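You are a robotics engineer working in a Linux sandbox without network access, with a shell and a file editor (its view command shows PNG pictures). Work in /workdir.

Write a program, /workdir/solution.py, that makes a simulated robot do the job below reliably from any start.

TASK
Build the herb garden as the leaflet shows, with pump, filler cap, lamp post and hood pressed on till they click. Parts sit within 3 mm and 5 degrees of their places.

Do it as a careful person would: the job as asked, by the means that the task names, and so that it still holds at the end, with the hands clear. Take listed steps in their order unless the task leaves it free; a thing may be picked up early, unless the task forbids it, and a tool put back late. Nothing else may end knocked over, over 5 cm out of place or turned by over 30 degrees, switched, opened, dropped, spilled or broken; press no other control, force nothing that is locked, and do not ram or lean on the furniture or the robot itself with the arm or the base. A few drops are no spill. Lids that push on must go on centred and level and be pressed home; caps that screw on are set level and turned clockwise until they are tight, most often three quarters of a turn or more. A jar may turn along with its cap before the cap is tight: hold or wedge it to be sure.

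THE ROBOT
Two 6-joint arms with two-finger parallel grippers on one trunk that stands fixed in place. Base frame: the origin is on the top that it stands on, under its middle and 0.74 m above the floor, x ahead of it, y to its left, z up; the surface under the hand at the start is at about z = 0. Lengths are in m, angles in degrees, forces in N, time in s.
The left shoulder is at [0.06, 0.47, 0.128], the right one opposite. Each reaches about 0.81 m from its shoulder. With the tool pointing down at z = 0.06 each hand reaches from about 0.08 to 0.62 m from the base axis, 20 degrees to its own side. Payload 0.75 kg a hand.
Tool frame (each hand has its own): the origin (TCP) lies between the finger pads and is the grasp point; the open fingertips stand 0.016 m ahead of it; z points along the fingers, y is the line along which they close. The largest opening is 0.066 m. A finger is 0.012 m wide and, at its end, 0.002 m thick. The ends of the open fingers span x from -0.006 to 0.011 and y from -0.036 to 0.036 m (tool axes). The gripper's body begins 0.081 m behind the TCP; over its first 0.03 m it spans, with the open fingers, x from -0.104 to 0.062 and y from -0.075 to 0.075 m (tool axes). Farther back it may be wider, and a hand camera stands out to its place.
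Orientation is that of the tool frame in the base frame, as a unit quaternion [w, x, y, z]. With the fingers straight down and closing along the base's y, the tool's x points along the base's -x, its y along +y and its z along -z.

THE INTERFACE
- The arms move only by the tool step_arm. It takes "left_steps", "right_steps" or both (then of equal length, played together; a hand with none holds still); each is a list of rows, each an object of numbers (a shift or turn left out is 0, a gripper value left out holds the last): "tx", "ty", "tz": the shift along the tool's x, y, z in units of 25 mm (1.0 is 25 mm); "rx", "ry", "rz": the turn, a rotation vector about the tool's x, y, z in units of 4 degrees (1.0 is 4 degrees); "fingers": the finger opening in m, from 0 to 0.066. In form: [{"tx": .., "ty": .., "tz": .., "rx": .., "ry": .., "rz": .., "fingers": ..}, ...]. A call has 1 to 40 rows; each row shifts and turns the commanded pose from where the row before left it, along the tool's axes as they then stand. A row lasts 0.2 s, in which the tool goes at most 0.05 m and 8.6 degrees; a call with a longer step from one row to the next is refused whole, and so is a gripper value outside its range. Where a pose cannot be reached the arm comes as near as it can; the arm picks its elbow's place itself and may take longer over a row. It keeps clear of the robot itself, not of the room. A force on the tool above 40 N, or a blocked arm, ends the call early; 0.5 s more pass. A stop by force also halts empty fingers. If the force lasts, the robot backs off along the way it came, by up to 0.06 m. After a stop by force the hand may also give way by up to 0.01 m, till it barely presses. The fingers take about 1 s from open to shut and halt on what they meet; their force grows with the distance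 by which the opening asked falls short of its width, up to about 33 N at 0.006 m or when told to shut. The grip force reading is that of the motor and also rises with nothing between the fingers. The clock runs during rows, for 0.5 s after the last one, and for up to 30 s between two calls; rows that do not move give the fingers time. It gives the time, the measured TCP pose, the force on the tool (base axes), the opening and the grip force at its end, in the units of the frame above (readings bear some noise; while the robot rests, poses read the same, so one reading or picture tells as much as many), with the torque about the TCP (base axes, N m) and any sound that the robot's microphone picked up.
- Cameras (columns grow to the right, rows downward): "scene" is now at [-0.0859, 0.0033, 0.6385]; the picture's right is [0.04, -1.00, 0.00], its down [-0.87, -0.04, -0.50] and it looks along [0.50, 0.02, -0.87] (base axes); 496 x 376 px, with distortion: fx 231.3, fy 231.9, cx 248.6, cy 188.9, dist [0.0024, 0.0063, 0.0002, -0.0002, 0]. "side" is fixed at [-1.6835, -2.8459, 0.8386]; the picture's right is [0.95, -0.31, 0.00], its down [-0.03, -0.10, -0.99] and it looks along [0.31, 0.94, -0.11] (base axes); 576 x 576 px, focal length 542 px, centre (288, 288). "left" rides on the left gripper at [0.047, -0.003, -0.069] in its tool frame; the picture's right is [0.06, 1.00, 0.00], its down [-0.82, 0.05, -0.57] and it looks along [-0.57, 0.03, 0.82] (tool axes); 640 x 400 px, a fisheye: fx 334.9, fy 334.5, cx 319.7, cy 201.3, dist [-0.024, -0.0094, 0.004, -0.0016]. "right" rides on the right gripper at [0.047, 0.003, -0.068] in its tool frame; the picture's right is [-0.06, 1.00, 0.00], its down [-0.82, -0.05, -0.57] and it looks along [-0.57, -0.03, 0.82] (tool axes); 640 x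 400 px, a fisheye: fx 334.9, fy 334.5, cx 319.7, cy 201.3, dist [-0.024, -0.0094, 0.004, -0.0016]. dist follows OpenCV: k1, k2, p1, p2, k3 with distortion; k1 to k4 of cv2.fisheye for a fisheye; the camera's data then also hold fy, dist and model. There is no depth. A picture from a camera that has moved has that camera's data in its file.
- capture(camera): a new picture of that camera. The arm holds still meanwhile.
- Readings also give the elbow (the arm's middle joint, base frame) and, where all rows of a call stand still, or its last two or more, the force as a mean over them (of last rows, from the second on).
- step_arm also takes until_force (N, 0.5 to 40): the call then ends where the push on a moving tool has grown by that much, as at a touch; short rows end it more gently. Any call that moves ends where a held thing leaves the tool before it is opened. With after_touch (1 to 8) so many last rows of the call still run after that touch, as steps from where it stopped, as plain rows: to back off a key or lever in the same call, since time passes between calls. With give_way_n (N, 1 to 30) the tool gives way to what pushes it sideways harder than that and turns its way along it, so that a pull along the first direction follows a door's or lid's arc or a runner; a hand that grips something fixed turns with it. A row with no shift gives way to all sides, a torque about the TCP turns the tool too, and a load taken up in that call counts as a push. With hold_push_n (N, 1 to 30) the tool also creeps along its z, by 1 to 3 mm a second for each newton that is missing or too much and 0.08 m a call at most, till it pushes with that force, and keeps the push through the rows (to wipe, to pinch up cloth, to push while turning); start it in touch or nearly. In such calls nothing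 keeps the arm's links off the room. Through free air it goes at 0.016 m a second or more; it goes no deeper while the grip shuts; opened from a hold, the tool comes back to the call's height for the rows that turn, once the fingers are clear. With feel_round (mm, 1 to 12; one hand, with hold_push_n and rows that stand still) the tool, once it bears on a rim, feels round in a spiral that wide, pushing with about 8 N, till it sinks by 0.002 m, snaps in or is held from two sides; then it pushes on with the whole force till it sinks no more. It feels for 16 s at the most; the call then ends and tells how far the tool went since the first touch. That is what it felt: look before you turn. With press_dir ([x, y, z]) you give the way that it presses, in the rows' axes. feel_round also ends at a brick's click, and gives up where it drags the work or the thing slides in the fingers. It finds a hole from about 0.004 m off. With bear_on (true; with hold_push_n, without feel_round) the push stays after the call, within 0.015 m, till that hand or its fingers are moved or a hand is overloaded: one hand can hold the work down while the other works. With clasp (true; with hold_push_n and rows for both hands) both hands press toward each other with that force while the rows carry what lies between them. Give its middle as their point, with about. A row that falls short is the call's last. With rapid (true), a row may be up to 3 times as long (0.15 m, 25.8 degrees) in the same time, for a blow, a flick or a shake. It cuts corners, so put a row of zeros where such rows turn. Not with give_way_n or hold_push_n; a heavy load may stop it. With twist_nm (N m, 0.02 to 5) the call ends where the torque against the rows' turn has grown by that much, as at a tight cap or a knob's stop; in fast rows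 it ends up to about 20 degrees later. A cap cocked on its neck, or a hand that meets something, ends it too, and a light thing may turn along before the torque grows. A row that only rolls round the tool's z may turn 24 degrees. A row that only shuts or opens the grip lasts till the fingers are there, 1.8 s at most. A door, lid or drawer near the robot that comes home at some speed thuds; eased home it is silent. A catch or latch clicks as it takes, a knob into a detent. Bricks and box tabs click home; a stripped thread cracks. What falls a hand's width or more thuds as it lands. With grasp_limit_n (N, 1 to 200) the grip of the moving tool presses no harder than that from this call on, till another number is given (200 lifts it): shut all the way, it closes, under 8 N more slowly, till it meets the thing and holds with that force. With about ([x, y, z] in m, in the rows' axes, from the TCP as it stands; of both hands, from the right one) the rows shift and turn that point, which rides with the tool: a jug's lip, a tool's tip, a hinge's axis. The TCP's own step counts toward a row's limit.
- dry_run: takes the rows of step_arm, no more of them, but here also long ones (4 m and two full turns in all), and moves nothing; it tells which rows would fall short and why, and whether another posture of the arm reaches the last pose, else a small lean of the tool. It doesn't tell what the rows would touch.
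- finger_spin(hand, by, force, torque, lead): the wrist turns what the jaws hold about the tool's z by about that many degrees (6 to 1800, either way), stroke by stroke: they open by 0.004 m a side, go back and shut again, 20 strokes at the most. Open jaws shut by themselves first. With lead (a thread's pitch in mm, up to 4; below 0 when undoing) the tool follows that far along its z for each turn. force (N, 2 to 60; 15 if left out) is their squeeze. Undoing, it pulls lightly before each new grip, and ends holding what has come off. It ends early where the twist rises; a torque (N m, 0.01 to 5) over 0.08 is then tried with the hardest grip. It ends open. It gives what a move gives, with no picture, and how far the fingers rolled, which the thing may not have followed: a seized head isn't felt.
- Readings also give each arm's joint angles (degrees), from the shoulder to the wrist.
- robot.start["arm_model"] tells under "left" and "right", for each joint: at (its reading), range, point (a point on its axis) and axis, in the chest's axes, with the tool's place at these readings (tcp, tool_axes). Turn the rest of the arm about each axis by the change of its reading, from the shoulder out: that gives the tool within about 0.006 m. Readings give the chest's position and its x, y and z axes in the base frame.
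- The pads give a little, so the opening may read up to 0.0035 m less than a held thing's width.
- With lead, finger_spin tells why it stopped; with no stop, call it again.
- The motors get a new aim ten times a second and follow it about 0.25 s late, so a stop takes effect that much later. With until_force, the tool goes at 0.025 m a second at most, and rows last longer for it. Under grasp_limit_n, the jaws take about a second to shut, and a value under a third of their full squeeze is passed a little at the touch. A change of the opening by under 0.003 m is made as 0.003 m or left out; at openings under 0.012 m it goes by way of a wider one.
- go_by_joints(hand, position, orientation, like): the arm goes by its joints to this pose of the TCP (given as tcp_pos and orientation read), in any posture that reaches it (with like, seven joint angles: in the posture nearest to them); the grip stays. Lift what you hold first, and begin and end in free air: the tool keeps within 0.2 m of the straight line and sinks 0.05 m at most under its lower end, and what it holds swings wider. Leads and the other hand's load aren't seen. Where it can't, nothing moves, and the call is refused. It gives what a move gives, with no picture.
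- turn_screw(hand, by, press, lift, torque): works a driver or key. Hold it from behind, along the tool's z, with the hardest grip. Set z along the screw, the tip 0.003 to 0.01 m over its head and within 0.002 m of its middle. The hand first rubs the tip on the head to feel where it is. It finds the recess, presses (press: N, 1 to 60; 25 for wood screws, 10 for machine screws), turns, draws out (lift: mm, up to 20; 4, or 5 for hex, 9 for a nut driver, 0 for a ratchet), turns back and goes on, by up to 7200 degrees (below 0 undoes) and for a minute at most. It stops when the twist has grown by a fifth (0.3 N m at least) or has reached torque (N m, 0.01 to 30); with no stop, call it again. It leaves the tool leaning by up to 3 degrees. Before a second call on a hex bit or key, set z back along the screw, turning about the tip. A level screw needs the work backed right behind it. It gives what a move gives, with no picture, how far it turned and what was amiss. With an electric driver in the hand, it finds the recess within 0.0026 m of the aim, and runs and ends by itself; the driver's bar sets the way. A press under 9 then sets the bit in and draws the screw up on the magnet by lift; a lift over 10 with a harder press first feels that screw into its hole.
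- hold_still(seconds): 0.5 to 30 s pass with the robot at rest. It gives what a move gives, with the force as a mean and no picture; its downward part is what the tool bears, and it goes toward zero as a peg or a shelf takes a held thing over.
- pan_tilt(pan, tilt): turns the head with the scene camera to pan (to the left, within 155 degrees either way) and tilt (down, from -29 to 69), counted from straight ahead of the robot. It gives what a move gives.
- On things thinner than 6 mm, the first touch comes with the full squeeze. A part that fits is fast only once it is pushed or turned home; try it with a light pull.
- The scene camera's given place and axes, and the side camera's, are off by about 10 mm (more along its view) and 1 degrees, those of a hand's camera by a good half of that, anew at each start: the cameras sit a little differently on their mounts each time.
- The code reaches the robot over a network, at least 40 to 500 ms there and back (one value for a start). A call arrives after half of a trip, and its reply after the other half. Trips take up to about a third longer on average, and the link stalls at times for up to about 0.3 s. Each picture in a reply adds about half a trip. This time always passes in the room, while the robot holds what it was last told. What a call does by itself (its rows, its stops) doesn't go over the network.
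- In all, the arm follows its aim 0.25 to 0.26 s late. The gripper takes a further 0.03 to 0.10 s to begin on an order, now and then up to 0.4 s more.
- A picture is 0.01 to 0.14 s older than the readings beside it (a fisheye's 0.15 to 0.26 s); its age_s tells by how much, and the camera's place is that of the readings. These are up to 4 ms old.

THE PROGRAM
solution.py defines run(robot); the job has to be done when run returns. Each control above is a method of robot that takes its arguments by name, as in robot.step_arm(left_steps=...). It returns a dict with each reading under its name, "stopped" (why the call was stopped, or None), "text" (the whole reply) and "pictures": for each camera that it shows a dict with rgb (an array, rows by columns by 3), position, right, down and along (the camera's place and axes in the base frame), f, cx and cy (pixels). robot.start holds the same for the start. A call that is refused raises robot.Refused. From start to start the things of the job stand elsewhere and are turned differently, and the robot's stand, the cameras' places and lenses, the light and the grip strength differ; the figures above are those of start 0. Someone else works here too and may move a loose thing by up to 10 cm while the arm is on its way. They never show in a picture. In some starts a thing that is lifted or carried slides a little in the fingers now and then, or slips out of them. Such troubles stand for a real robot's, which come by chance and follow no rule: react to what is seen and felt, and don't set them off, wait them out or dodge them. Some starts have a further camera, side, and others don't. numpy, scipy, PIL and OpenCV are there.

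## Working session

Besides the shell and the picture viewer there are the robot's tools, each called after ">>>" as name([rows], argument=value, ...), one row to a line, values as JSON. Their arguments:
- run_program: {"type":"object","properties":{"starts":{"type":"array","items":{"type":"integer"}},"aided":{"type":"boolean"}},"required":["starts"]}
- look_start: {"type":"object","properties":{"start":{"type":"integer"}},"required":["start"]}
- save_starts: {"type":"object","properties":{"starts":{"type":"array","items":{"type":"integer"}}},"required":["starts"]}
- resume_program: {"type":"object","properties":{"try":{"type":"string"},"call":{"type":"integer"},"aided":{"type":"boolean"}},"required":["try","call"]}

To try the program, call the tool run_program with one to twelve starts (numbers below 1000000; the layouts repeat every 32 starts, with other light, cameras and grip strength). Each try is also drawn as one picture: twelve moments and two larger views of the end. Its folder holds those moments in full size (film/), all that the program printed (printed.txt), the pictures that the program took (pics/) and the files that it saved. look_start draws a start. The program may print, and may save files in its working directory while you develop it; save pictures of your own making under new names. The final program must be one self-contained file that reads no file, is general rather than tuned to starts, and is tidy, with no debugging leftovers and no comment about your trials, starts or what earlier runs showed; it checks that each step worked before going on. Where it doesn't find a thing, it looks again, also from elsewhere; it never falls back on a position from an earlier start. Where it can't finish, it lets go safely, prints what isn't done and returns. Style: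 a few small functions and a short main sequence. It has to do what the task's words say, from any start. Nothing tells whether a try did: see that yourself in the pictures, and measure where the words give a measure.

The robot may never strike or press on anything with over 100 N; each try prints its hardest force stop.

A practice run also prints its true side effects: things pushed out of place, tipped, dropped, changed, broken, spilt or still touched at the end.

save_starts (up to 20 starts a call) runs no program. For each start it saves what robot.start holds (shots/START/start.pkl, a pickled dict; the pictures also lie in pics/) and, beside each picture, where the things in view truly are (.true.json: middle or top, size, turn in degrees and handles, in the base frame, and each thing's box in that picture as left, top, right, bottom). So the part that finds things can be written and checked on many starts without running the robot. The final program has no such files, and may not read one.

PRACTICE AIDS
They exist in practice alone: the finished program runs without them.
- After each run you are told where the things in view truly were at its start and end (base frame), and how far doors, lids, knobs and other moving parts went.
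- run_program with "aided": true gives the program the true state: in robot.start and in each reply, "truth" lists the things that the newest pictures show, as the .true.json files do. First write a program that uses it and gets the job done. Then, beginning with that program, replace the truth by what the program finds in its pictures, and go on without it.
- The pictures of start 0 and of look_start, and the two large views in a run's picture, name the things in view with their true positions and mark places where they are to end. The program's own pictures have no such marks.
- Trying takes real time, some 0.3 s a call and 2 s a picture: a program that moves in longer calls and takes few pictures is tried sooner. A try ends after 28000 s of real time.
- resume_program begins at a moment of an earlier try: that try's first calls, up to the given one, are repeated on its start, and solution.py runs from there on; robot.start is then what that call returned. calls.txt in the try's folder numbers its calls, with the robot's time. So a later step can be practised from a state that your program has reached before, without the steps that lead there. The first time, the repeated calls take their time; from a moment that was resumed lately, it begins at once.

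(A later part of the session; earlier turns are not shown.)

```bash
cd /workdir; ls; ls dev src runs; cat src/a_geom.py
```

```text
dev
pics
runs
shots
solution.py
src
start0
tmp
dev:
ba.py
crops.py
e1.py
e2.py
fingfit.py
kin0.py
lib0.py
lib1.py
m1.py
m2.py
m3.py
m4.py
m5.py
m6.py
m7.py
m8.py
m9.py
mod0.py
mont.py
vis0.py

runs:
003_start0
004_start0
004_start16
004_start4

src:
a_geom.py
import numpy as np
import cv2
from scipy.spatial.transform import Rotation

X, Y, Z = np.eye(3)


# ---------------------------------------------------------------- poses

def unit(v):
    v = np.asarray(v, float)
    return v / (np.linalg.norm(v, axis=-1, keepdims=True) + 1e-12)


def pose(position=(0, 0, 0), axes=None):
    T = np.eye(4)
    T[:3, 3] = position
    if axes is not None:
        T[:3, :3] = axes
    return T


def shift(x=0.0, y=0.0, z=0.0):
    return pose((x, y, z))


def turn(axis, degrees):
    k = unit(axis)
    K = np.array([[0, -k[2], k[1]], [k[2], 0, -k[0]], [-k[1], k[0], 0]])
    a = np.radians(degrees)
    return pose(axes=np.eye(3) + np.sin(a) * K + (1 - np.cos(a)) * K @ K)


def inverse(T):
    return pose(-T[:3, :3].T @ T[:3, 3], T[:3, :3].T)


def apply(T, points):
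    return np.asarray(points) @ T[:3, :3].T + T[:3, 3]


def motion(step):
    """The pose for a shift (m) and a rotation vector (rad)."""
    return pose(step[:3], cv2.Rodrigues(np.array(step[3:6], float))[0])


def step_of(T):
    return np.r_[T[:3, 3], Rotation.from_matrix(T[:3, :3]).as_rotvec()]


def angle(u, v):
    return np.degrees(np.arccos(np.clip(unit(u) @ unit(v), -1, 1)))


def heading(v):
    return np.degrees(np.arctan2(v[1], v[0]))


def frame(position, z, y):
    """The pose with this z axis and its y axis as near as can be to y."""
    z = unit(z)
    y = unit(y - (y @ z) * z)
    return pose(position, np.column_stack([np.cross(y, z), y, z]))
```

```bash
cd /workdir; cat dev/kin0.py dev/lib1.py dev/vis0.py dev/mod0.py
```

```text
SHOULDER = {'left': np.array([0.06, 0.47, 0.128]), 'right': np.array([0.06, -0.47, 0.128])}
SIGN = {'left': np.array([-1, 1, 1, -1, 1, -1.]), 'right': np.ones(6)}
FLANGE = np.array([[0, 0, 1.], [0, 1, 0], [-1, 0, 0]])
def fk(side, q):
    a = np.asarray(q) * SIGN[side]
    R = rz(a[0]) @ ry(a[1]); p = SHOULDER[side] + R @ [0.0595, 0, 0.3]
    R = R @ ry(a[2] - 90); p = p + R @ [0.3, 0, 0]
    R = R @ rx(a[3]) @ ry(a[4]) @ rx(a[5]) @ FLANGE
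    return p + 0.2 * R[:, 2], R
def ik(side, p, R):
    w = p - 0.2 * R[:, 2] - SHOULDER[side]
    r = np.hypot(w[0], w[1]); d = np.hypot(r, w[2]); u = np.hypot(0.0595, 0.3)
    if d > 0.598 or d < 0.1: return None
    q1 = np.degrees(np.arctan2(w[1], w[0]))
    up = np.degrees(np.arctan2(w[2], r) + np.arccos((u*u + d*d - 0.09) / (2*u*d)))
    q2 = 90 - 11.22 - up
    q3 = 11.22 + 180 - np.degrees(np.arccos((u*u + 0.09 - d*d) / (0.6*u)))
    M = (rz(q1) @ ry(q2 + q3 - 90)).T @ R @ FLANGE.T
    q = np.array([q1, q2, q3, np.degrees(np.arctan2(M[1,0], -M[2,0])), np.degrees(np.arccos(np.clip(M[0,0],-1,1))), np.degrees(np.arctan2(M[0,1], M[0,2]))])
    if not (-100 < q[1] < 68 and q[2] < 175 and abs(q[3]) < 170 and q[4] < 123 and abs(q[5]) < 170): return None
    return q * SIGN[side]
def q6(q): return np.array(q)[[0,1,3,4,5,6]]
def rows_through(p0, R0, poses):
    out=[]
    for p,R in poses:
        t=R0.T@(p-p0)/0.025; rv=Rot.from_matrix(R0.T@R).as_rotvec(degrees=True)/4
        out.append(dict(zip(('tx','ty','tz','rx','ry','rz'),map(float,[*t,*rv])))); p0,R0=p,R
    return out
def jgo(a, p, R, quiet=True, pad=1):
    p=np.array(p,float); q0=ik(a.side,a.cp,a.cR); q1=ik(a.side,p,R)
    if q1 is None: print('unreachable',p); return False
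    n=2
    while True:
        poses=[fk(a.side,q0+(q1-q0)*k/n) for k in range(1,n)]+[(p,R)]
        rows=rows_through(a.cp,a.cR,poses)
        if all(np.linalg.norm([r['tx'],r['ty'],r['tz']])<1.6 and np.linalg.norm([r['rx'],r['ry'],r['rz']])<2 for r in rows): break
        n+=1
    rows+=[{'tx':0.0}]*pad
    for i in range(0,len(rows),40):
        r=a.robot.step_arm(**{a.side+'_steps':rows[i:i+40]}); a.take(r)
    a.cp,a.cR=p,R
    print(a.side,'cmd',p,'err',((a.p-a.cp)*1000).round(1),Rot.from_matrix(a.R@a.cR.T).as_rotvec(degrees=True).round(1),r['stopped'])
    return True
def tool(yaw,pitch,roll=0): return rz(yaw)@ry(-pitch)@rz(roll)@DOWN
class View:
    def __init__(self, picture):
        self.rgb = picture['rgb']
        self.f = np.array([picture['f'], picture.get('fy', picture['f'])])
        self.centre = np.array([picture['cx'], picture['cy']])
        self.fisheye = picture.get('model') == 'fisheye'
        self.dist = np.asarray(picture.get('dist', np.zeros(5)), float)
        z = np.array(picture['along'], float)
        self.pose = frame(picture['position'], z, np.array(picture['down'], float))
        self.smooth = cv2.GaussianBlur(self.rgb.astype(np.float32), (0, 0), 0.9)
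        self.gx = cv2.Sobel(self.smooth, -1, 1, 0, scale=0.125)
        self.gy = cv2.Sobel(self.smooth, -1, 0, 1, scale=0.125)
        self.clear = np.zeros(self.rgb.shape[:2], np.uint8)
        self.clear[3:-3, 3:-3] = 1
        if self.fisheye:
            v, u = np.indices(self.clear.shape)
            self.clear[np.hypot(u - self.centre[0], v - self.centre[1]) > 320] = 0

    def pixels(self, local):
        r = np.hypot(local[..., 0], local[..., 1]) + 1e-12
        k = self.dist
        if self.fisheye:
            a = np.minimum(np.arctan2(r, local[..., 2]), 1.4)
            b = a * a
            bent = a * (1 + b * (k[0] + b * (k[1] + b * (k[2] + b * k[3]))))
        else:
            a = np.minimum(r / np.maximum(local[..., 2], 1e-6), 3.0)
            bent = a * (1 + a * a * (k[0] + a * a * k[1]))
        return self.centre + self.f * local[..., :2] * (bent / r)[..., None]

    def project(self, points):
        return self.pixels(apply(inverse(self.pose), points))

    def rays(self, uv):
        d = (np.asarray(uv, float) - self.centre) / self.f
        bent = np.linalg.norm(d, axis=-1) + 1e-12
        a = np.linspace(0, 1.15, 200)
        table = (self.pixels(np.stack([np.sin(a), 0 * a, np.cos(a)], 1))[:, 0] - self.centre[0]) / self.f[0]
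        a = np.interp(bent, table, a)
        local = np.concatenate([d * (np.sin(a) / bent)[..., None], np.cos(a)[..., None]], -1)
        return local @ self.pose[:3, :3].T

    def on_level(self, uv, z):
        d = self.rays(uv)
        return self.pose[:3, 3] + d * ((z - self.pose[2, 3]) / np.minimum(d[..., 2], -1e-3))[..., None]

def sample(image, uv):
    uv = np.asarray(uv, np.float32)
    flat = uv.reshape(-1, 2)
    n = len(flat)
    pad = np.zeros((-n % 256 + 256, 2), np.float32)
    out = cv2.remap(image, np.vstack([flat, pad]).reshape(-1, 256, 2), None, cv2.INTER_LINEAR, borderMode=cv2.BORDER_REPLICATE)
    return out.reshape((-1,) + image.shape[2:])[:n].reshape(uv.shape[:-1] + image.shape[2:])

def edge_peaks(view, uv, normal, reach, sign=None):
    """offsets and strengths of edges along normals"""
    offs = np.arange(-int(reach) - 1, int(reach) + 2.0)
    grid = uv[:, None] + offs[None, :, None] * normal[:, None]
    gx, gy = sample(view.gx, grid), sample(view.gy, grid)
    nx, ny = normal[:, 0, None, None], normal[:, 1, None, None]
    across, along = gx * nx + gy * ny, gy * nx - gx * ny
    g = np.linalg.norm(across, axis=2) if sign is None else np.maximum(across @ sign, 0)
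    t = np.linalg.norm(along, axis=2)
    a, b, c = g[:, :-2], g[:, 1:-1], g[:, 2:]
    peak = (b >= a) & (b > c)
    at = offs[1:-1] + np.clip(0.5 * (a - c) / np.minimum(a - 2 * b + c, -1e-6), -0.5, 0.5)
    s = np.maximum(b - 1.2 * t[:, 1:-1], 0) * peak * (sample(view.clear, grid[:, 1:-1]) > 0)
    return at, s
def spread(a, b, spacing):
    n = max(1, int(np.linalg.norm(b - a) / spacing + 0.5137))
    return a + (b - a) * ((np.arange(n) + 0.5) / n)[:, None]

def rectangle(x0, x1, y0, y1, z):
    return np.array([[x0, y0, z], [x1, y0, z], [x1, y1, z], [x0, y1, z]], float)

def circle(r, z, x=0.0, y=0.0, n=24):
    a = np.arange(n) * 2 * np.pi / n
    return np.c_[x + r * np.cos(a), y + r * np.sin(a), np.full(n, z)]

class Shape:
    def __init__(self, spacing):
        self.spacing = spacing
        self.edges = np.zeros((0, 4, 3))
        self.sharp = np.zeros(0, bool)
        self.solids = []
        self.hulls = []

    def edge(self, a, b, n1, n2, sharp=True):
        p = spread(a, b, self.spacing)
        rest = np.broadcast_to([unit(b - a), n1, n2], (len(p), 3, 3))
        self.edges = np.concatenate([self.edges, np.concatenate([p[:, None], rest], 1)])
        self.sharp = np.r_[self.sharp, np.full(len(p), sharp)]

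    def loop(self, ring, facing=Z):
        for a, b in zip(ring, np.roll(ring, -1, 0)):
            self.edge(a, b, facing, facing)
        return self

    def loft(self, low, high, drawn='lsh', solid=True):
        nxt = np.roll(np.arange(len(low)), -1)
        sides = unit(np.cross(low[nxt] - low, high - low))
        for i, j in enumerate(nxt):
            if 'l' in drawn: self.edge(low[i], low[j], sides[i], -Z)
            if 'h' in drawn: self.edge(high[i], high[j], sides[i], Z)
            if 's' in drawn: self.edge(low[j], high[j], sides[i], sides[j], len(low) == 4)
        self.hulls.append(np.vstack([low, high]))
        if solid:
            normals = np.vstack([sides, -Z, Z])
            self.solids.append((normals, (normals * np.vstack([low, low[0], high[0]])).sum(1)))
        return self

    def box(self, x0, x1, y0, y1, z0, z1, **how):
        return self.loft(rectangle(x0, x1, y0, y1, z0), rectangle(x0, x1, y0, y1, z1), **how)

    def cone(self, r0, r1, z0, z1, x=0.0, y=0.0, **how):
        return self.loft(circle(r0, z0, x, y), circle(r1, z1, x, y), **how)

    def hides(self, eye, points, margin=-0.0004):
        hidden = np.zeros(len(points), bool)
        for normals, offsets in self.solids:
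            room = offsets + margin - normals @ eye
            rate = (points - eye) @ normals.T
            t = room / np.where(np.abs(rate) < 1e-12, 1e-12, rate)
            enter = np.where(rate < 0, t, 0).max(1)
            leave = np.where(rate >= 0, t, 1).min(1)
            hidden |= np.minimum(leave, 1) > np.maximum(enter, 0)
        return hidden

    def seen_from(self, eye):
        to_eye = unit(eye - self.edges[:, 0])
        front = np.einsum('nk,njk->nj', to_eye, self.edges[:, 2:]) > 0
        outline = front[:, 0] != front[:, 1]
        idx = np.flatnonzero(outline | (self.sharp & front.any(1)))
        return idx[~self.hides(eye, self.edges[idx, 0])]

FINGER_MASK = np.array([[9.3,0,16.6],[-0.6,0,16.7],[-17.5,4.7,-30],[-27,7.3,-56],[-27,60,-56],[30,60,-50],[30,40,-38],[18.6,22,-30],[9.3,2,16.6]])/1000
def mask_fingers(v, mount, w, grow=5):
    for sg in (1,-1):
        P=(FINGER_MASK+[0,w/2,0])*[1,sg,1]
        P=np.vstack([a+(b-a)*np.linspace(0,1,8,endpoint=False)[:,None] for a,b in zip(P,np.roll(P,-1,0))])
        uv=v.pixels(apply(inverse(mount),P)).round().astype(np.int32)
        cv2.fillPoly(v.clear,[uv],0); cv2.polylines(v.clear,[uv],True,0,2*grow)
```

View /workdir/start0/pics/000_scene.png

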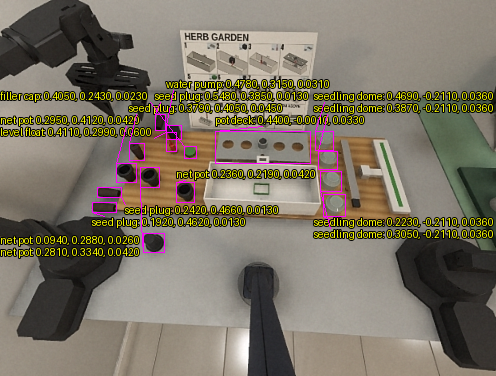

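```bash
cd /workdir; cat dev/ba.py dev/m2.py dev/m5.py dev/m7.py dev/fingfit.py dev/mont.py
```

```text
import pickle, glob, sys
exec(open('src/a_geom.py').read()); exec(open('dev/vis0.py').read()); exec(open('dev/mod0.py').read())
np.set_printoptions(precision=2, suppress=True, linewidth=200)
MOUNT={s:frame([0.047,-0.003*g,-0.0682],[-0.574,0.0346*g,0.8182],np.cross([-0.574,0.0346*g,0.8182],[0.0603*g,0.9982,0])) for s,g in (('left',1),('right',-1))}
_,CAMS=pickle.load(open('tmp/fing.pkl','rb'))
def mount(s,side):
    c=CAMS[s,side]; return pose(c[:3])@MOUNT[side]@motion(np.r_[0,0,0,c[3:]])
def load(run,s,name):
    d=pickle.load(open(f'runs/{run}_start{s}/{name}.pkl','rb')); v=View(d); v.d=d; v.name=f'{s}{name}'; v.s=s
    if name!='scene':
        v.side='left' if name[0]=='l' else 'right'; v.mount=mount(s,v.side)
        v.tool=v.pose@inverse(MOUNT[v.side]); v.pose=v.tool@v.mount; mask_fingers(v,v.mount,d['w'])
    return v
def visible(v,items):
    out=[]
    for sh,T in items:
        idx=sh.seen_from(apply(inverse(T),v.pose[:3,3])); P=apply(T,sh.edges[idx,0])
        ok=np.ones(len(idx),bool)
        for s2,T2 in items:
            if s2 is not sh: Ti=inverse(T2); ok&=~s2.hides(apply(Ti,v.pose[:3,3]),apply(Ti,P))
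        ok&=(sample(v.clear,v.project(P))>0)&((P-v.pose[:3,3])@v.pose[:3,2]>0.01)
        out.append(idx[ok])
    return out
def gather(items,vis):
    return np.vstack([apply(T,sh.edges[i,0]) for (sh,T),i in zip(items,vis)]),np.vstack([sh.edges[i,1]@T[:3,:3].T for (sh,T),i in zip(items,vis)])
def uvn(v,P,T):
    uv=v.project(P); t=unit(v.project(P+T*1e-4)-uv); return uv,np.c_[t[:,1],-t[:,0]]
def coarse(v,items,span=5,step=0.8):
    P,T=gather(items,visible(v,items)); uv,n=uvn(v,P,T)
    gx,gy=[cv2.GaussianBlur(g,(0,0),2) for g in (v.gx,v.gy)]
    cl=v.clear[...,None].astype(np.float32); gx*=cl; gy*=cl
    L=apply(inverse(v.pose),P); best=(-1,None); r=np.radians(np.arange(-span,span+.01,step))
    for c in np.radians([-3,-1.5,0,1.5,3]):
        Rs=[motion([0,0,0,a,b,c])[:3,:3] for a in r for b in r]
        U=v.pixels(L@np.array(Rs)); a,b=sample(gx,U),sample(gy,U)
        s=np.linalg.norm(a*n[:,0,None]+b*n[:,1,None],axis=-1)-np.linalg.norm(b*n[:,0,None]-a*n[:,1,None],axis=-1)
        s=np.clip(s,0,5).mean(1); k=s.argmax()
        if s[k]>best[0]: best=(s[k],Rs[k])
    v.pose=v.pose@pose(axes=best[1])
def bundle(views,model,par,free,reaches,campr=(0.01,0.05),parpr=0.01,cams=True):
    for reach in reaches:
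        items=model(par); alt=[model({**par,k:par[k]+1e-3}) for k in free]
        m=len(free); n=m+6*len(views); H=np.zeros((n,n)); g=np.zeros(n); allr=[]
        for i,v in enumerate(views):
            vis=visible(v,items); P,T=gather(items,vis); idx=np.r_[np.arange(m),m+6*i+np.arange(6)]
            pr=1/np.array([campr[0]]*3+[campr[1]]*3)**2; H[idx[-6:],idx[-6:]]+=pr
            if not len(P): continue
            uv,nn=uvn(v,P,T); at,s=edge_peaks(v,uv,nn,reach)
            k=np.argmax(np.minimum(s,10)*np.exp(-(at/reach*1.5)**2),1); ii=np.arange(len(k)); d=at[ii,k]; s=s[ii,k]
            W=(s>2)*np.minimum(s/8,1)/(1+(d/(reach/4))**2)
            J=[((v.project(gather(a,vis)[0])-uv)*nn).sum(1)/1e-3 for a in alt]; L=apply(inverse(v.pose),P)
            J+=[((v.pixels(apply(inverse(motion(1e-6*e)),L))-uv)*nn).sum(1)/1e-6*cams for e in np.eye(6)]
            J=np.array(J).T; H[np.ix_(idx,idx)]+=J.T@(J*W[:,None]); g[idx]+=J.T@(W*d); allr.append(np.abs(d[s>2]))
            v.q=(len(P),round(float(((np.abs(d)<1)&(s>2)).mean()),2))
        H[np.arange(m),np.arange(m)]+=1/(parpr*1000)**2
        d=np.linalg.solve(H,g)
        for k,x in zip(free,d): par[k]+=x
        for i,v in enumerate(views): v.pose=v.pose@motion(d[m+6*i:][:6])
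    print('med',np.median(np.concatenate(allr)).round(2),' '.join('%s=%.1f'%(k,par[k]) for k in free))
def draw(views,items,out,cols=3,scale=1,crop=None):
    ims=[]
    for v in views:
        im=cv2.resize(v.rgb[:,:,::-1],None,fx=scale,fy=scale,interpolation=cv2.INTER_CUBIC); P,_=gather(items,visible(v,items)); U=(v.project(P)+.5)*scale-.5
        for u in U: cv2.circle(im,tuple(int(round(x)) for x in u),1,(0,0,255),-1)
        if crop:
            c=U.mean(0).astype(int) if len(U) else np.array([0,0]); im=cv2.copyMakeBorder(im,crop,crop,crop,crop,0)[c[1]+crop//2:c[1]+crop//2+crop,c[0]+crop//2:c[0]+crop//2+crop]
        im=im[::-1,::-1].copy() if v.fisheye else cv2.copyMakeBorder(im,0,24*scale,0,144*scale,0) if not crop else im.copy()
        cv2.putText(im,v.name,(5,18),0,0.55,(0,255,255),2); ims.append(im)
    while len(ims)%cols: ims.append(ims[0]*0)
    cv2.imwrite(out,np.vstack([np.hstack(ims[i:i+cols]) for i in range(0,len(ims),cols)]))
exec(open('dev/ba.py').read())
par=dict(tx=254,ty=-1,tw=62,tl=155,tz=96,wall=3,gx=14,gw=18.5,gl=23.5,gt=3,gz=28,fz=20,rx=-44,rr=13.5,ri=10,rz=48,s0=62,s1=88,sl=17.5,sz=98,hx=75,hw=6,hl=10,
 dx=440,dy=-1,dw=62,dl=155,dz=28,dt=3,h1=56,h2=117,hr=19,hx0=0,nr=16,ni=12.5,nz=50,fx=-44,fr=6,bx0=178,bx1=512,by0=-440,by1=430,bz=16)
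def model(p):
    p={k:v/1000 for k,v in p.items()}; g=type('o',(),p)
    t=Shape(0.006); w=g.wall
    t.box(-g.tw,g.tw,-g.tl,g.tl,g.bz,g.tz,solid=False).loop(rectangle(-g.tw+w,g.tw-w,-g.tl+w,g.tl-w,g.tz))
    for b in ((-g.tw,-g.tw+w,-g.tl,g.tl),(g.tw-w,g.tw,-g.tl,g.tl),(-g.tw,g.tw,-g.tl,-g.tl+w),(-g.tw,g.tw,g.tl-w,g.tl)): t.box(*b,g.bz,g.tz,drawn='')
    t.box(-g.tw,g.tw,-g.tl,g.tl,g.bz,g.fz,drawn='')
    t.spacing=0.003
    t.box(g.gx-g.gw,g.gx+g.gw,-g.gl,g.gl,g.fz,g.gz,solid=False).loop(rectangle(g.gx-g.gw+g.gt,g.gx+g.gw-g.gt,-g.gl+g.gt,g.gl-g.gt,g.gz))
    t.cone(g.rr,g.rr,g.fz,g.rz,g.rx,drawn='hs').loop(circle(g.ri,g.rz,g.rx))
    t.box(g.s0,g.s1,-g.sl,g.sl,g.bz,g.sz).loop(rectangle(g.hx-g.hw,g.hx+g.hw,-g.hl,g.hl,g.sz))
    d=Shape(0.006); d.box(-g.dw,g.dw,-g.dl,g.dl,g.dz-g.dt,g.dz,drawn='h')
    for y in (-g.h2,-g.h1,g.h1,g.h2): d.loop(circle(g.hr,g.dz,g.hx0,y))
    d.loop(circle(g.fr,g.dz,g.fx,n=12)); d.cone(g.nr,g.nr,g.dz,g.nz,drawn='hs').loop(circle(g.ni,g.nz))
    b=Shape(0.012); b.box(g.bx0,g.bx1,g.by0,g.by1,0,g.bz,drawn='h')
    return [(t,shift(g.tx,g.ty)),(d,shift(g.dx,g.dy)),(b,shift())]
if __name__=='__main__':
    views=[load('004',s,f'r{k:02d}') for s in (0,16) for k in (0,1,2,3,4,5,6,7,8,9,10,11,12,13,18)]
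    for v in views: v.pose0=v.pose; coarse(v,model(par))
    bundle(views,model,par,[],[10,7,5,4])
    print([(v.name,v.q) for v in views])
    good=[v for v in views if v.q[1]>0.3]
    free=[k for k in par if k not in ('dx','dy','dw','dl','nz','dt','bz')]
    bundle(good,model,par,free,[8,6,5,4,3,3,2])
    bundle(views,model,par,[],[10,7,5,4,3,2])
    print([(v.name,v.q) for v in views])
    pickle.dump((par,{v.name:v.pose for v in views}),open('tmp/m2.pkl','wb'))
    draw(views[:12],model(par),'tmp/a.png')
src=open('dev/m4.py').read().split('if 1:')[0]; exec(src)
def normal_eq(v,items,alt,reach):
    vis=visible(v,items); P,T=gather(items,vis)
    uv,nn=uvn(v,P,T); at,s=edge_peaks(v,uv,nn,reach)
    k=np.argmax(np.minimum(s,10)*np.exp(-(at/reach*1.5)**2),1); ii=np.arange(len(k)); d=at[ii,k]; s=s[ii,k]
    W=(s>2)*np.minimum(s/8,1)/(1+(d/(reach/4))**2)
    J=[((v.project(gather(a,vis)[0])-uv)*nn).sum(1)/1e-3 for a in alt]; L=apply(inverse(v.pose),P)
    J+=[((v.pixels(apply(inverse(motion(1e-6*e)),L))-uv)*nn).sum(1)/1e-6 for e in np.eye(6)]
    J=np.array(J).T; v.q=(len(P),round(float(((np.abs(d)<1)&(s>2)).mean()),2))
    return J.T@(J*W[:,None]),J.T@(W*d)
def joint(views,model,par,free,arms,reaches,use=('off','mount','base','sag')):
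    sig=np.concatenate([np.array(PRI[k],float)*(k in use) for k in PRI]); keys=list(arms); m=len(free); A=len(sig)
    for reach in reaches:
        items=model(par); alt=[model({**par,k:par[k]+1e-3}) for k in free]
        n=m+A*len(keys)+6*len(views); H=np.zeros((n,n)); g=np.zeros(n)
        for i,v in enumerate(views):
            c=m+A*len(keys)+6*i+np.arange(6); idx=np.r_[np.arange(m),c]
            try:
                h,gg=normal_eq(v,items,alt,reach); H[np.ix_(idx,idx)]+=h*0.5; g[idx]+=gg*0.5
            except Exception as e: pass
            z=arms[v.s,v.side]; f=lambda z:step_of(inverse(v.pose)@cam(v.side,v.qq,v.mount,z*sig))
            r=f(z); J=np.array([(f(z+1e-4*e)-r)/1e-4 if sg else r*0 for e,sg in zip(np.eye(A),sig)]+list(-np.eye(6))).T
            w=1/np.array([.0007]*3+[.002]*3); idx=np.r_[m+A*keys.index((v.s,v.side))+np.arange(A),c]; v.res=r
            H[np.ix_(idx,idx)]+=(J*w[:,None]).T@(J*w[:,None]); g[idx]-=(J*w[:,None]).T@(r*w)
        for j,k in enumerate(keys):
            idx=m+A*j+np.arange(A); H[idx,idx]+=1; g[idx]-=arms[k]
        H[np.arange(m),np.arange(m)]+=1/5**2
        d=np.linalg.solve(H,g)
        for k,x in zip(free,d): par[k]+=x
        for j,k in enumerate(keys): arms[k]=arms[k]+d[m+A*j:][:A]
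        for i,v in enumerate(views): v.pose=v.pose@motion(d[m+A*len(keys)+6*i:][:6])
        print(reach,np.mean([v.q[1] for v in views]).round(3),np.array([v.res for v in views]).std(0)*[1000,1000,1000,57,57,57],' '.join('%s=%.1f'%(k,par[k]) for k in free if reach==reaches[-1] or k in('tz','dz','gz')))
    return sig
if len(sys.argv)>1:
  par,out=pickle.load(open('tmp/m4.pkl','rb')); views=[]; arms={}
  sig=np.concatenate([np.array(PRI[k],float)*(k in ('off','mount','base','sag')) for k in PRI])
  for s in (0,4,16):
    for a in 'rl':
        vs=[load('004',s,f'{a}{k:02d}') for k in range(20)]
        for v in vs: v.q,v.pose,v.qq,_=out[v.name]
        if s==4 and a=='r':
            o3=pickle.load(open('tmp/m3.pkl','rb')); data=[(v.qq,v.mount,o3[v.name][1]) for v in vs if o3[v.name][0][1]>0.66 and o3[v.name][0][0]>300]
        else: data=[(v.qq,v.mount,v.pose) for v in vs if v.q[1]>0.6 and v.q[0]>300]
        x,r=fitarm(vs[0].side,data,('off','mount','base')); arms[s,vs[0].side]=x/np.where(sig>0,sig,1)
        for v in vs: v.pose=cam(v.side,v.qq,v.mount,x)
        views+=vs
  free=[k for k in par if k not in ('dx','dy','dw','dl','nz','dt','bz','fz')]
  joint(views,model,par,free,arms,[6,5,4,4,3,3,3,2.01,2])
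  for k,z in arms.items():
    x=z*sig; print(k,'off',x[:6],'base',x[6:12]*[1000,1000,1000,57,57,57],'mount',x[12:18]*[1000,1000,1000,57,57,57],'sag',x[19:23])
  print([(v.name,v.q[1]) for v in views if v.q[1]<0.55])
  pickle.dump((par,{v.name:(v.q,v.pose,v.qq,v.mount) for v in views},arms),open('tmp/m5.pkl','wb'))
  for mode in ('cam','tcp','q'):
    rr=[]
    for (s,side) in arms:
        vs=[v for v in views if v.s==s and v.side==side and v.q[0]>330 and v.q[1]>0.55]
        qs=[v.qq if mode=='cam' else q6(v.d['q']) if mode=='q' else ikf(side,pose(v.d['p'],v.d['R']),v.qq) for v in vs]
        rr.append(fitarm(side,[(q,v.mount,v.pose) for q,v in zip(qs,vs)],('off','mount','base','sag'))[1])
    print(mode,np.vstack(rr).std(0)*[1000,1000,1000,57,57,57])
sys_argv=[]
import sys; sys.argv=sys.argv[:1]
exec(open('dev/m5.py').read())
tp,out,arms=pickle.load(open('tmp/m5.pkl','rb'))
sig=np.concatenate([np.array(PRI[k],float)*(k in ('off','mount','base','sag')) for k in PRI])
def loadp(run,s,n):
    v=load(run,s,n); v.pose=cam(v.side,ikf(v.side,v.tool,q6(v.d['q'])),v.mount,arms[s,v.side]*sig); return v
V={n:loadp('003',0,n) for n in ('r0','r1','r2','r3','r4')}
obs={'postfarL':dict(r0=(217,141),r2=(284,41)),'postfarR':dict(r0=(241,141),r2=(310,40)),'postnearL':dict(r2=(290,301),r3=(518,391)),'postnearR':dict(r2=(346,298),r3=(511,346)),
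'tenR':dict(r3=(549,336),r2=(347,345)),'hoodfarL':dict(r0=(337,126),r1=(305,90)),'hoodfarR':dict(r0=(387,124),r1=(372,87)),'strL':dict(r0=(358,136),r1=(333,98)),'strR':dict(r0=(373,136),r1=(351,97)),
'blkfarR':dict(r0=(303,251),r1=(237,233),r3=(237,276)),'blknearR':dict(r0=(304,298),r1=(237,300),r3=(319,272)),'blknearL':dict(r0=(269,299),r1=(177,304),r3=(322,329)),
'armfar':dict(r0=(354,257),r1=(319,246),r3=(254,209)),'armnear':dict(r0=(355,286),r1=(321,294),r3=(300,207))}
for k,o in obs.items():
    r=least_squares(lambda P:np.concatenate([V[n].project(P)-(np.array([639,399])-u) for n,u in o.items()]),[.33,-.35,.03],x_scale=.01); print(k,(r.x*1000).round(1),np.abs(r.fun).max().round(1))
print(V['r2'].on_level(np.array([639,399])-np.array([(559,295),(573,292),(541,321),(596,300)]),0.036)*1000)
import pickle, glob, sys
exec(open('src/a_geom.py').read()); exec(open('dev/vis0.py').read())
from scipy.optimize import least_squares
np.set_printoptions(precision=4, suppress=True, linewidth=200)
MOUNT={s:frame([0.047,-0.003*g,-0.0682],[-0.574,0.0346*g,0.8182],np.cross([-0.574,0.0346*g,0.8182],[0.0603*g,0.9982,0])) for s,g in (('left',1),('right',-1))}
sets={}
for s in range(32):
    st=pickle.load(open(f'shots/{s}/start.pkl','rb'))
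    for side in ('left','right'):
        l=[(View(st['pictures'][side]),st[side+'_gripper_width'])]
        if s in (0,4,16):
            for n in ('f%s50','f%s40','f%s30','f%s20','f%s10','%s02'):
                d=pickle.load(open(f'runs/004_start{s}/{n%side[0]}.pkl','rb')); l.append((View(d),d['w']))
        sets[s,side]=l
# shape: A(x,y,z) B(x,z) C(x,y) A'(y) D(x,y)
sh=np.array([0.007,0.0,0.017,-0.002,0.016,-0.017,0.0,0.0018,0.0175,0.022])
def lines(sh):
    A=np.array(sh[:3]);B=np.array([sh[3],sh[1],sh[4]]);C=np.array([sh[5],sh[6],-0.03]);A2=A+[0,sh[7],0];D=np.array([sh[8],sh[9],-0.03])
    return [(A,B,6,0.2,0.8),(B,C,14,0.05,0.8),(D,A2,14,0.3,0.95)]
def pts(sh,w):
    P=[];T=[];S=[]
    for sg in (1,-1):
        for a,b,n,t0,t1 in lines(sh):
            t=np.linspace(t0,t1,n)[:,None]; m=np.array([1,sg,1])
            P.append((a+(b-a)*t+[0,w/2,0])*m); T.append(np.tile(unit(b-a)*m*sg,(n,1)))
    return np.vstack(P),np.vstack(T)
def proj(v,side,c,P): 
    v.pose=pose(c[:3])@MOUNT[side]@motion(np.r_[0,0,0,c[3:]]); return v.project(P)
def normals(v,side,c,P,T):
    uv=proj(v,side,c,P); t=unit(proj(v,side,c,P+T*1e-4)-uv); return uv,np.c_[t[:,1],-t[:,0]]
def match(v,side,c,sh,w,reach):
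    P,T=pts(sh,w); uv,n=normals(v,side,c,P,T)
    at,s=edge_peaks(v,uv,n,reach,np.ones(3)/1.73*SG)
    k=np.argmax(np.minimum(s,12)*np.exp(-(at/reach)**2),1); i=np.arange(len(k))
    return uv+n*at[i,k][:,None],n,s[i,k]>2.5
SG=-1
cams={}
for key,l in sets.items():
    v,w=l[0]; P,T=pts(sh,w); best=(-1,None)
    gx,gy=[cv2.GaussianBlur(g.mean(2),(0,0),3) for g in (v.gx,v.gy)]
    for dx in np.arange(-.01,.0101,.002):
      for dy in np.arange(-.01,.0101,.002):
        for dz in np.arange(-.012,.0121,.002):
            c=np.r_[dx,dy,dz,0,0,0]; uv,n=normals(v,key[1],c,P,T)
            sc=np.clip(SG*(sample(gx,uv)*n[:,0]+sample(gy,uv)*n[:,1]),-3,5).mean()
            if sc>best[0]: best=(sc,c)
    cams[key]=best[1]
    if key[0]<2: print(key,best)
for it,reach in enumerate([14,10,6,4,3,3,3,3]):
    M={key:[match(v,key[1],cams[key],sh,w,reach) for v,w in l] for key,l in sets.items()}
    def res(key,c,sh):
        r=[((proj(v,key[1],c,pts(sh,w)[0])-m[0])*m[1]).sum(1)[m[2]] for (v,w),m in zip(sets[key],M[key])]
        return np.concatenate(r)
    keys=list(sets); n=len(sh)+6*len(keys); H=np.zeros((n,n)); g=np.zeros(n); allr=[]
    for i,key in enumerate(keys):
        r0=res(key,cams[key],sh); allr.append(r0)
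        J=np.array([(res(key,cams[key],sh+1e-5*e)-r0)/1e-5 for e in np.eye(len(sh))]+[(res(key,cams[key]+1e-5*e,sh)-r0)/1e-5 for e in np.eye(6)]).T
        W=1/(1+(r0/(reach/5))**2)/1.0**2
        idx=np.r_[np.arange(len(sh)),len(sh)+6*i+np.arange(6)]
        H[np.ix_(idx,idx)]+=J.T@(J*W[:,None]); g[idx]+=J.T@(W*r0)
        pr=1/np.array([.003]*3+[.006]*3)**2; H[idx[-6:],idx[-6:]]+=pr; g[idx[-6:]]+=pr*cams[key]
    H[np.arange(len(sh)),np.arange(len(sh))]+=1/0.01**2
    d=-np.linalg.solve(H,g); sh=sh+d[:len(sh)]
    for i,key in enumerate(keys): cams[key]=cams[key]+d[len(sh)+6*i:][:6]
    print(it,np.median(np.abs(np.concatenate(allr))),sh*1000)
C=np.array([cams[k] for k in keys]); print('std',C.std(0)[:3]*1000,np.degrees(C.std(0)[3:]),'max',np.abs(C).max(0)[:3]*1000)
for sd in (0,1): print(C[sd::2].mean(0)[:3]*1000,np.degrees(C[sd::2].mean(0)[3:]))
for k in keys:
    if k[0] in (0,4,16): print(k,cams[k][:3]*1000,np.degrees(cams[k][3:]))
pickle.dump((sh,cams),open('tmp/fing.pkl','wb'))
ims=[]
for key,i in (((0,'right'),2),((0,'left'),0),((16,'left'),4),((5,'left'),0)):
    v,w=sets[key][i]; im=v.rgb[:,:,::-1].copy()
    for u in proj(v,key[1],cams[key],pts(sh,w)[0]): cv2.circle(im,tuple(int(round(x)) for x in u),1,(0,0,255),-1)
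    ims.append(im)
cv2.imwrite('tmp/a.png',np.vstack([np.hstack(ims[:2]),np.hstack(ims[2:])]))
import sys, pickle, cv2, numpy as np
# usage: mont.py out cols scale rot files...
out, cols, sc, rot = sys.argv[1], int(sys.argv[2]), float(sys.argv[3]), int(sys.argv[4])
ims=[]
for f in sys.argv[5:]:
    im = pickle.load(open(f,'rb'))['rgb'][:,:,::-1].copy() if f.endswith('.pkl') else cv2.imread(f)
    if rot: im=im[::-1,::-1].copy()
    im=cv2.resize(im,None,fx=sc,fy=sc,interpolation=cv2.INTER_CUBIC if sc>1 else cv2.INTER_AREA)
    cv2.putText(im,f.split('/')[-1][:-4],(5,18),0,0.55,(0,255,255),2)
    ims.append(im)
h=max(i.shape[0] for i in ims); w=max(i.shape[1] for i in ims)
ims=[cv2.copyMakeBorder(i,0,h-i.shape[0],0,w-i.shape[1],0) for i in ims]
while len(ims)%cols: ims.append(ims[0]*0)
cv2.imwrite(out,np.vstack([np.hstack(ims[i:i+cols]) for i in range(0,len(ims),cols)]))
```

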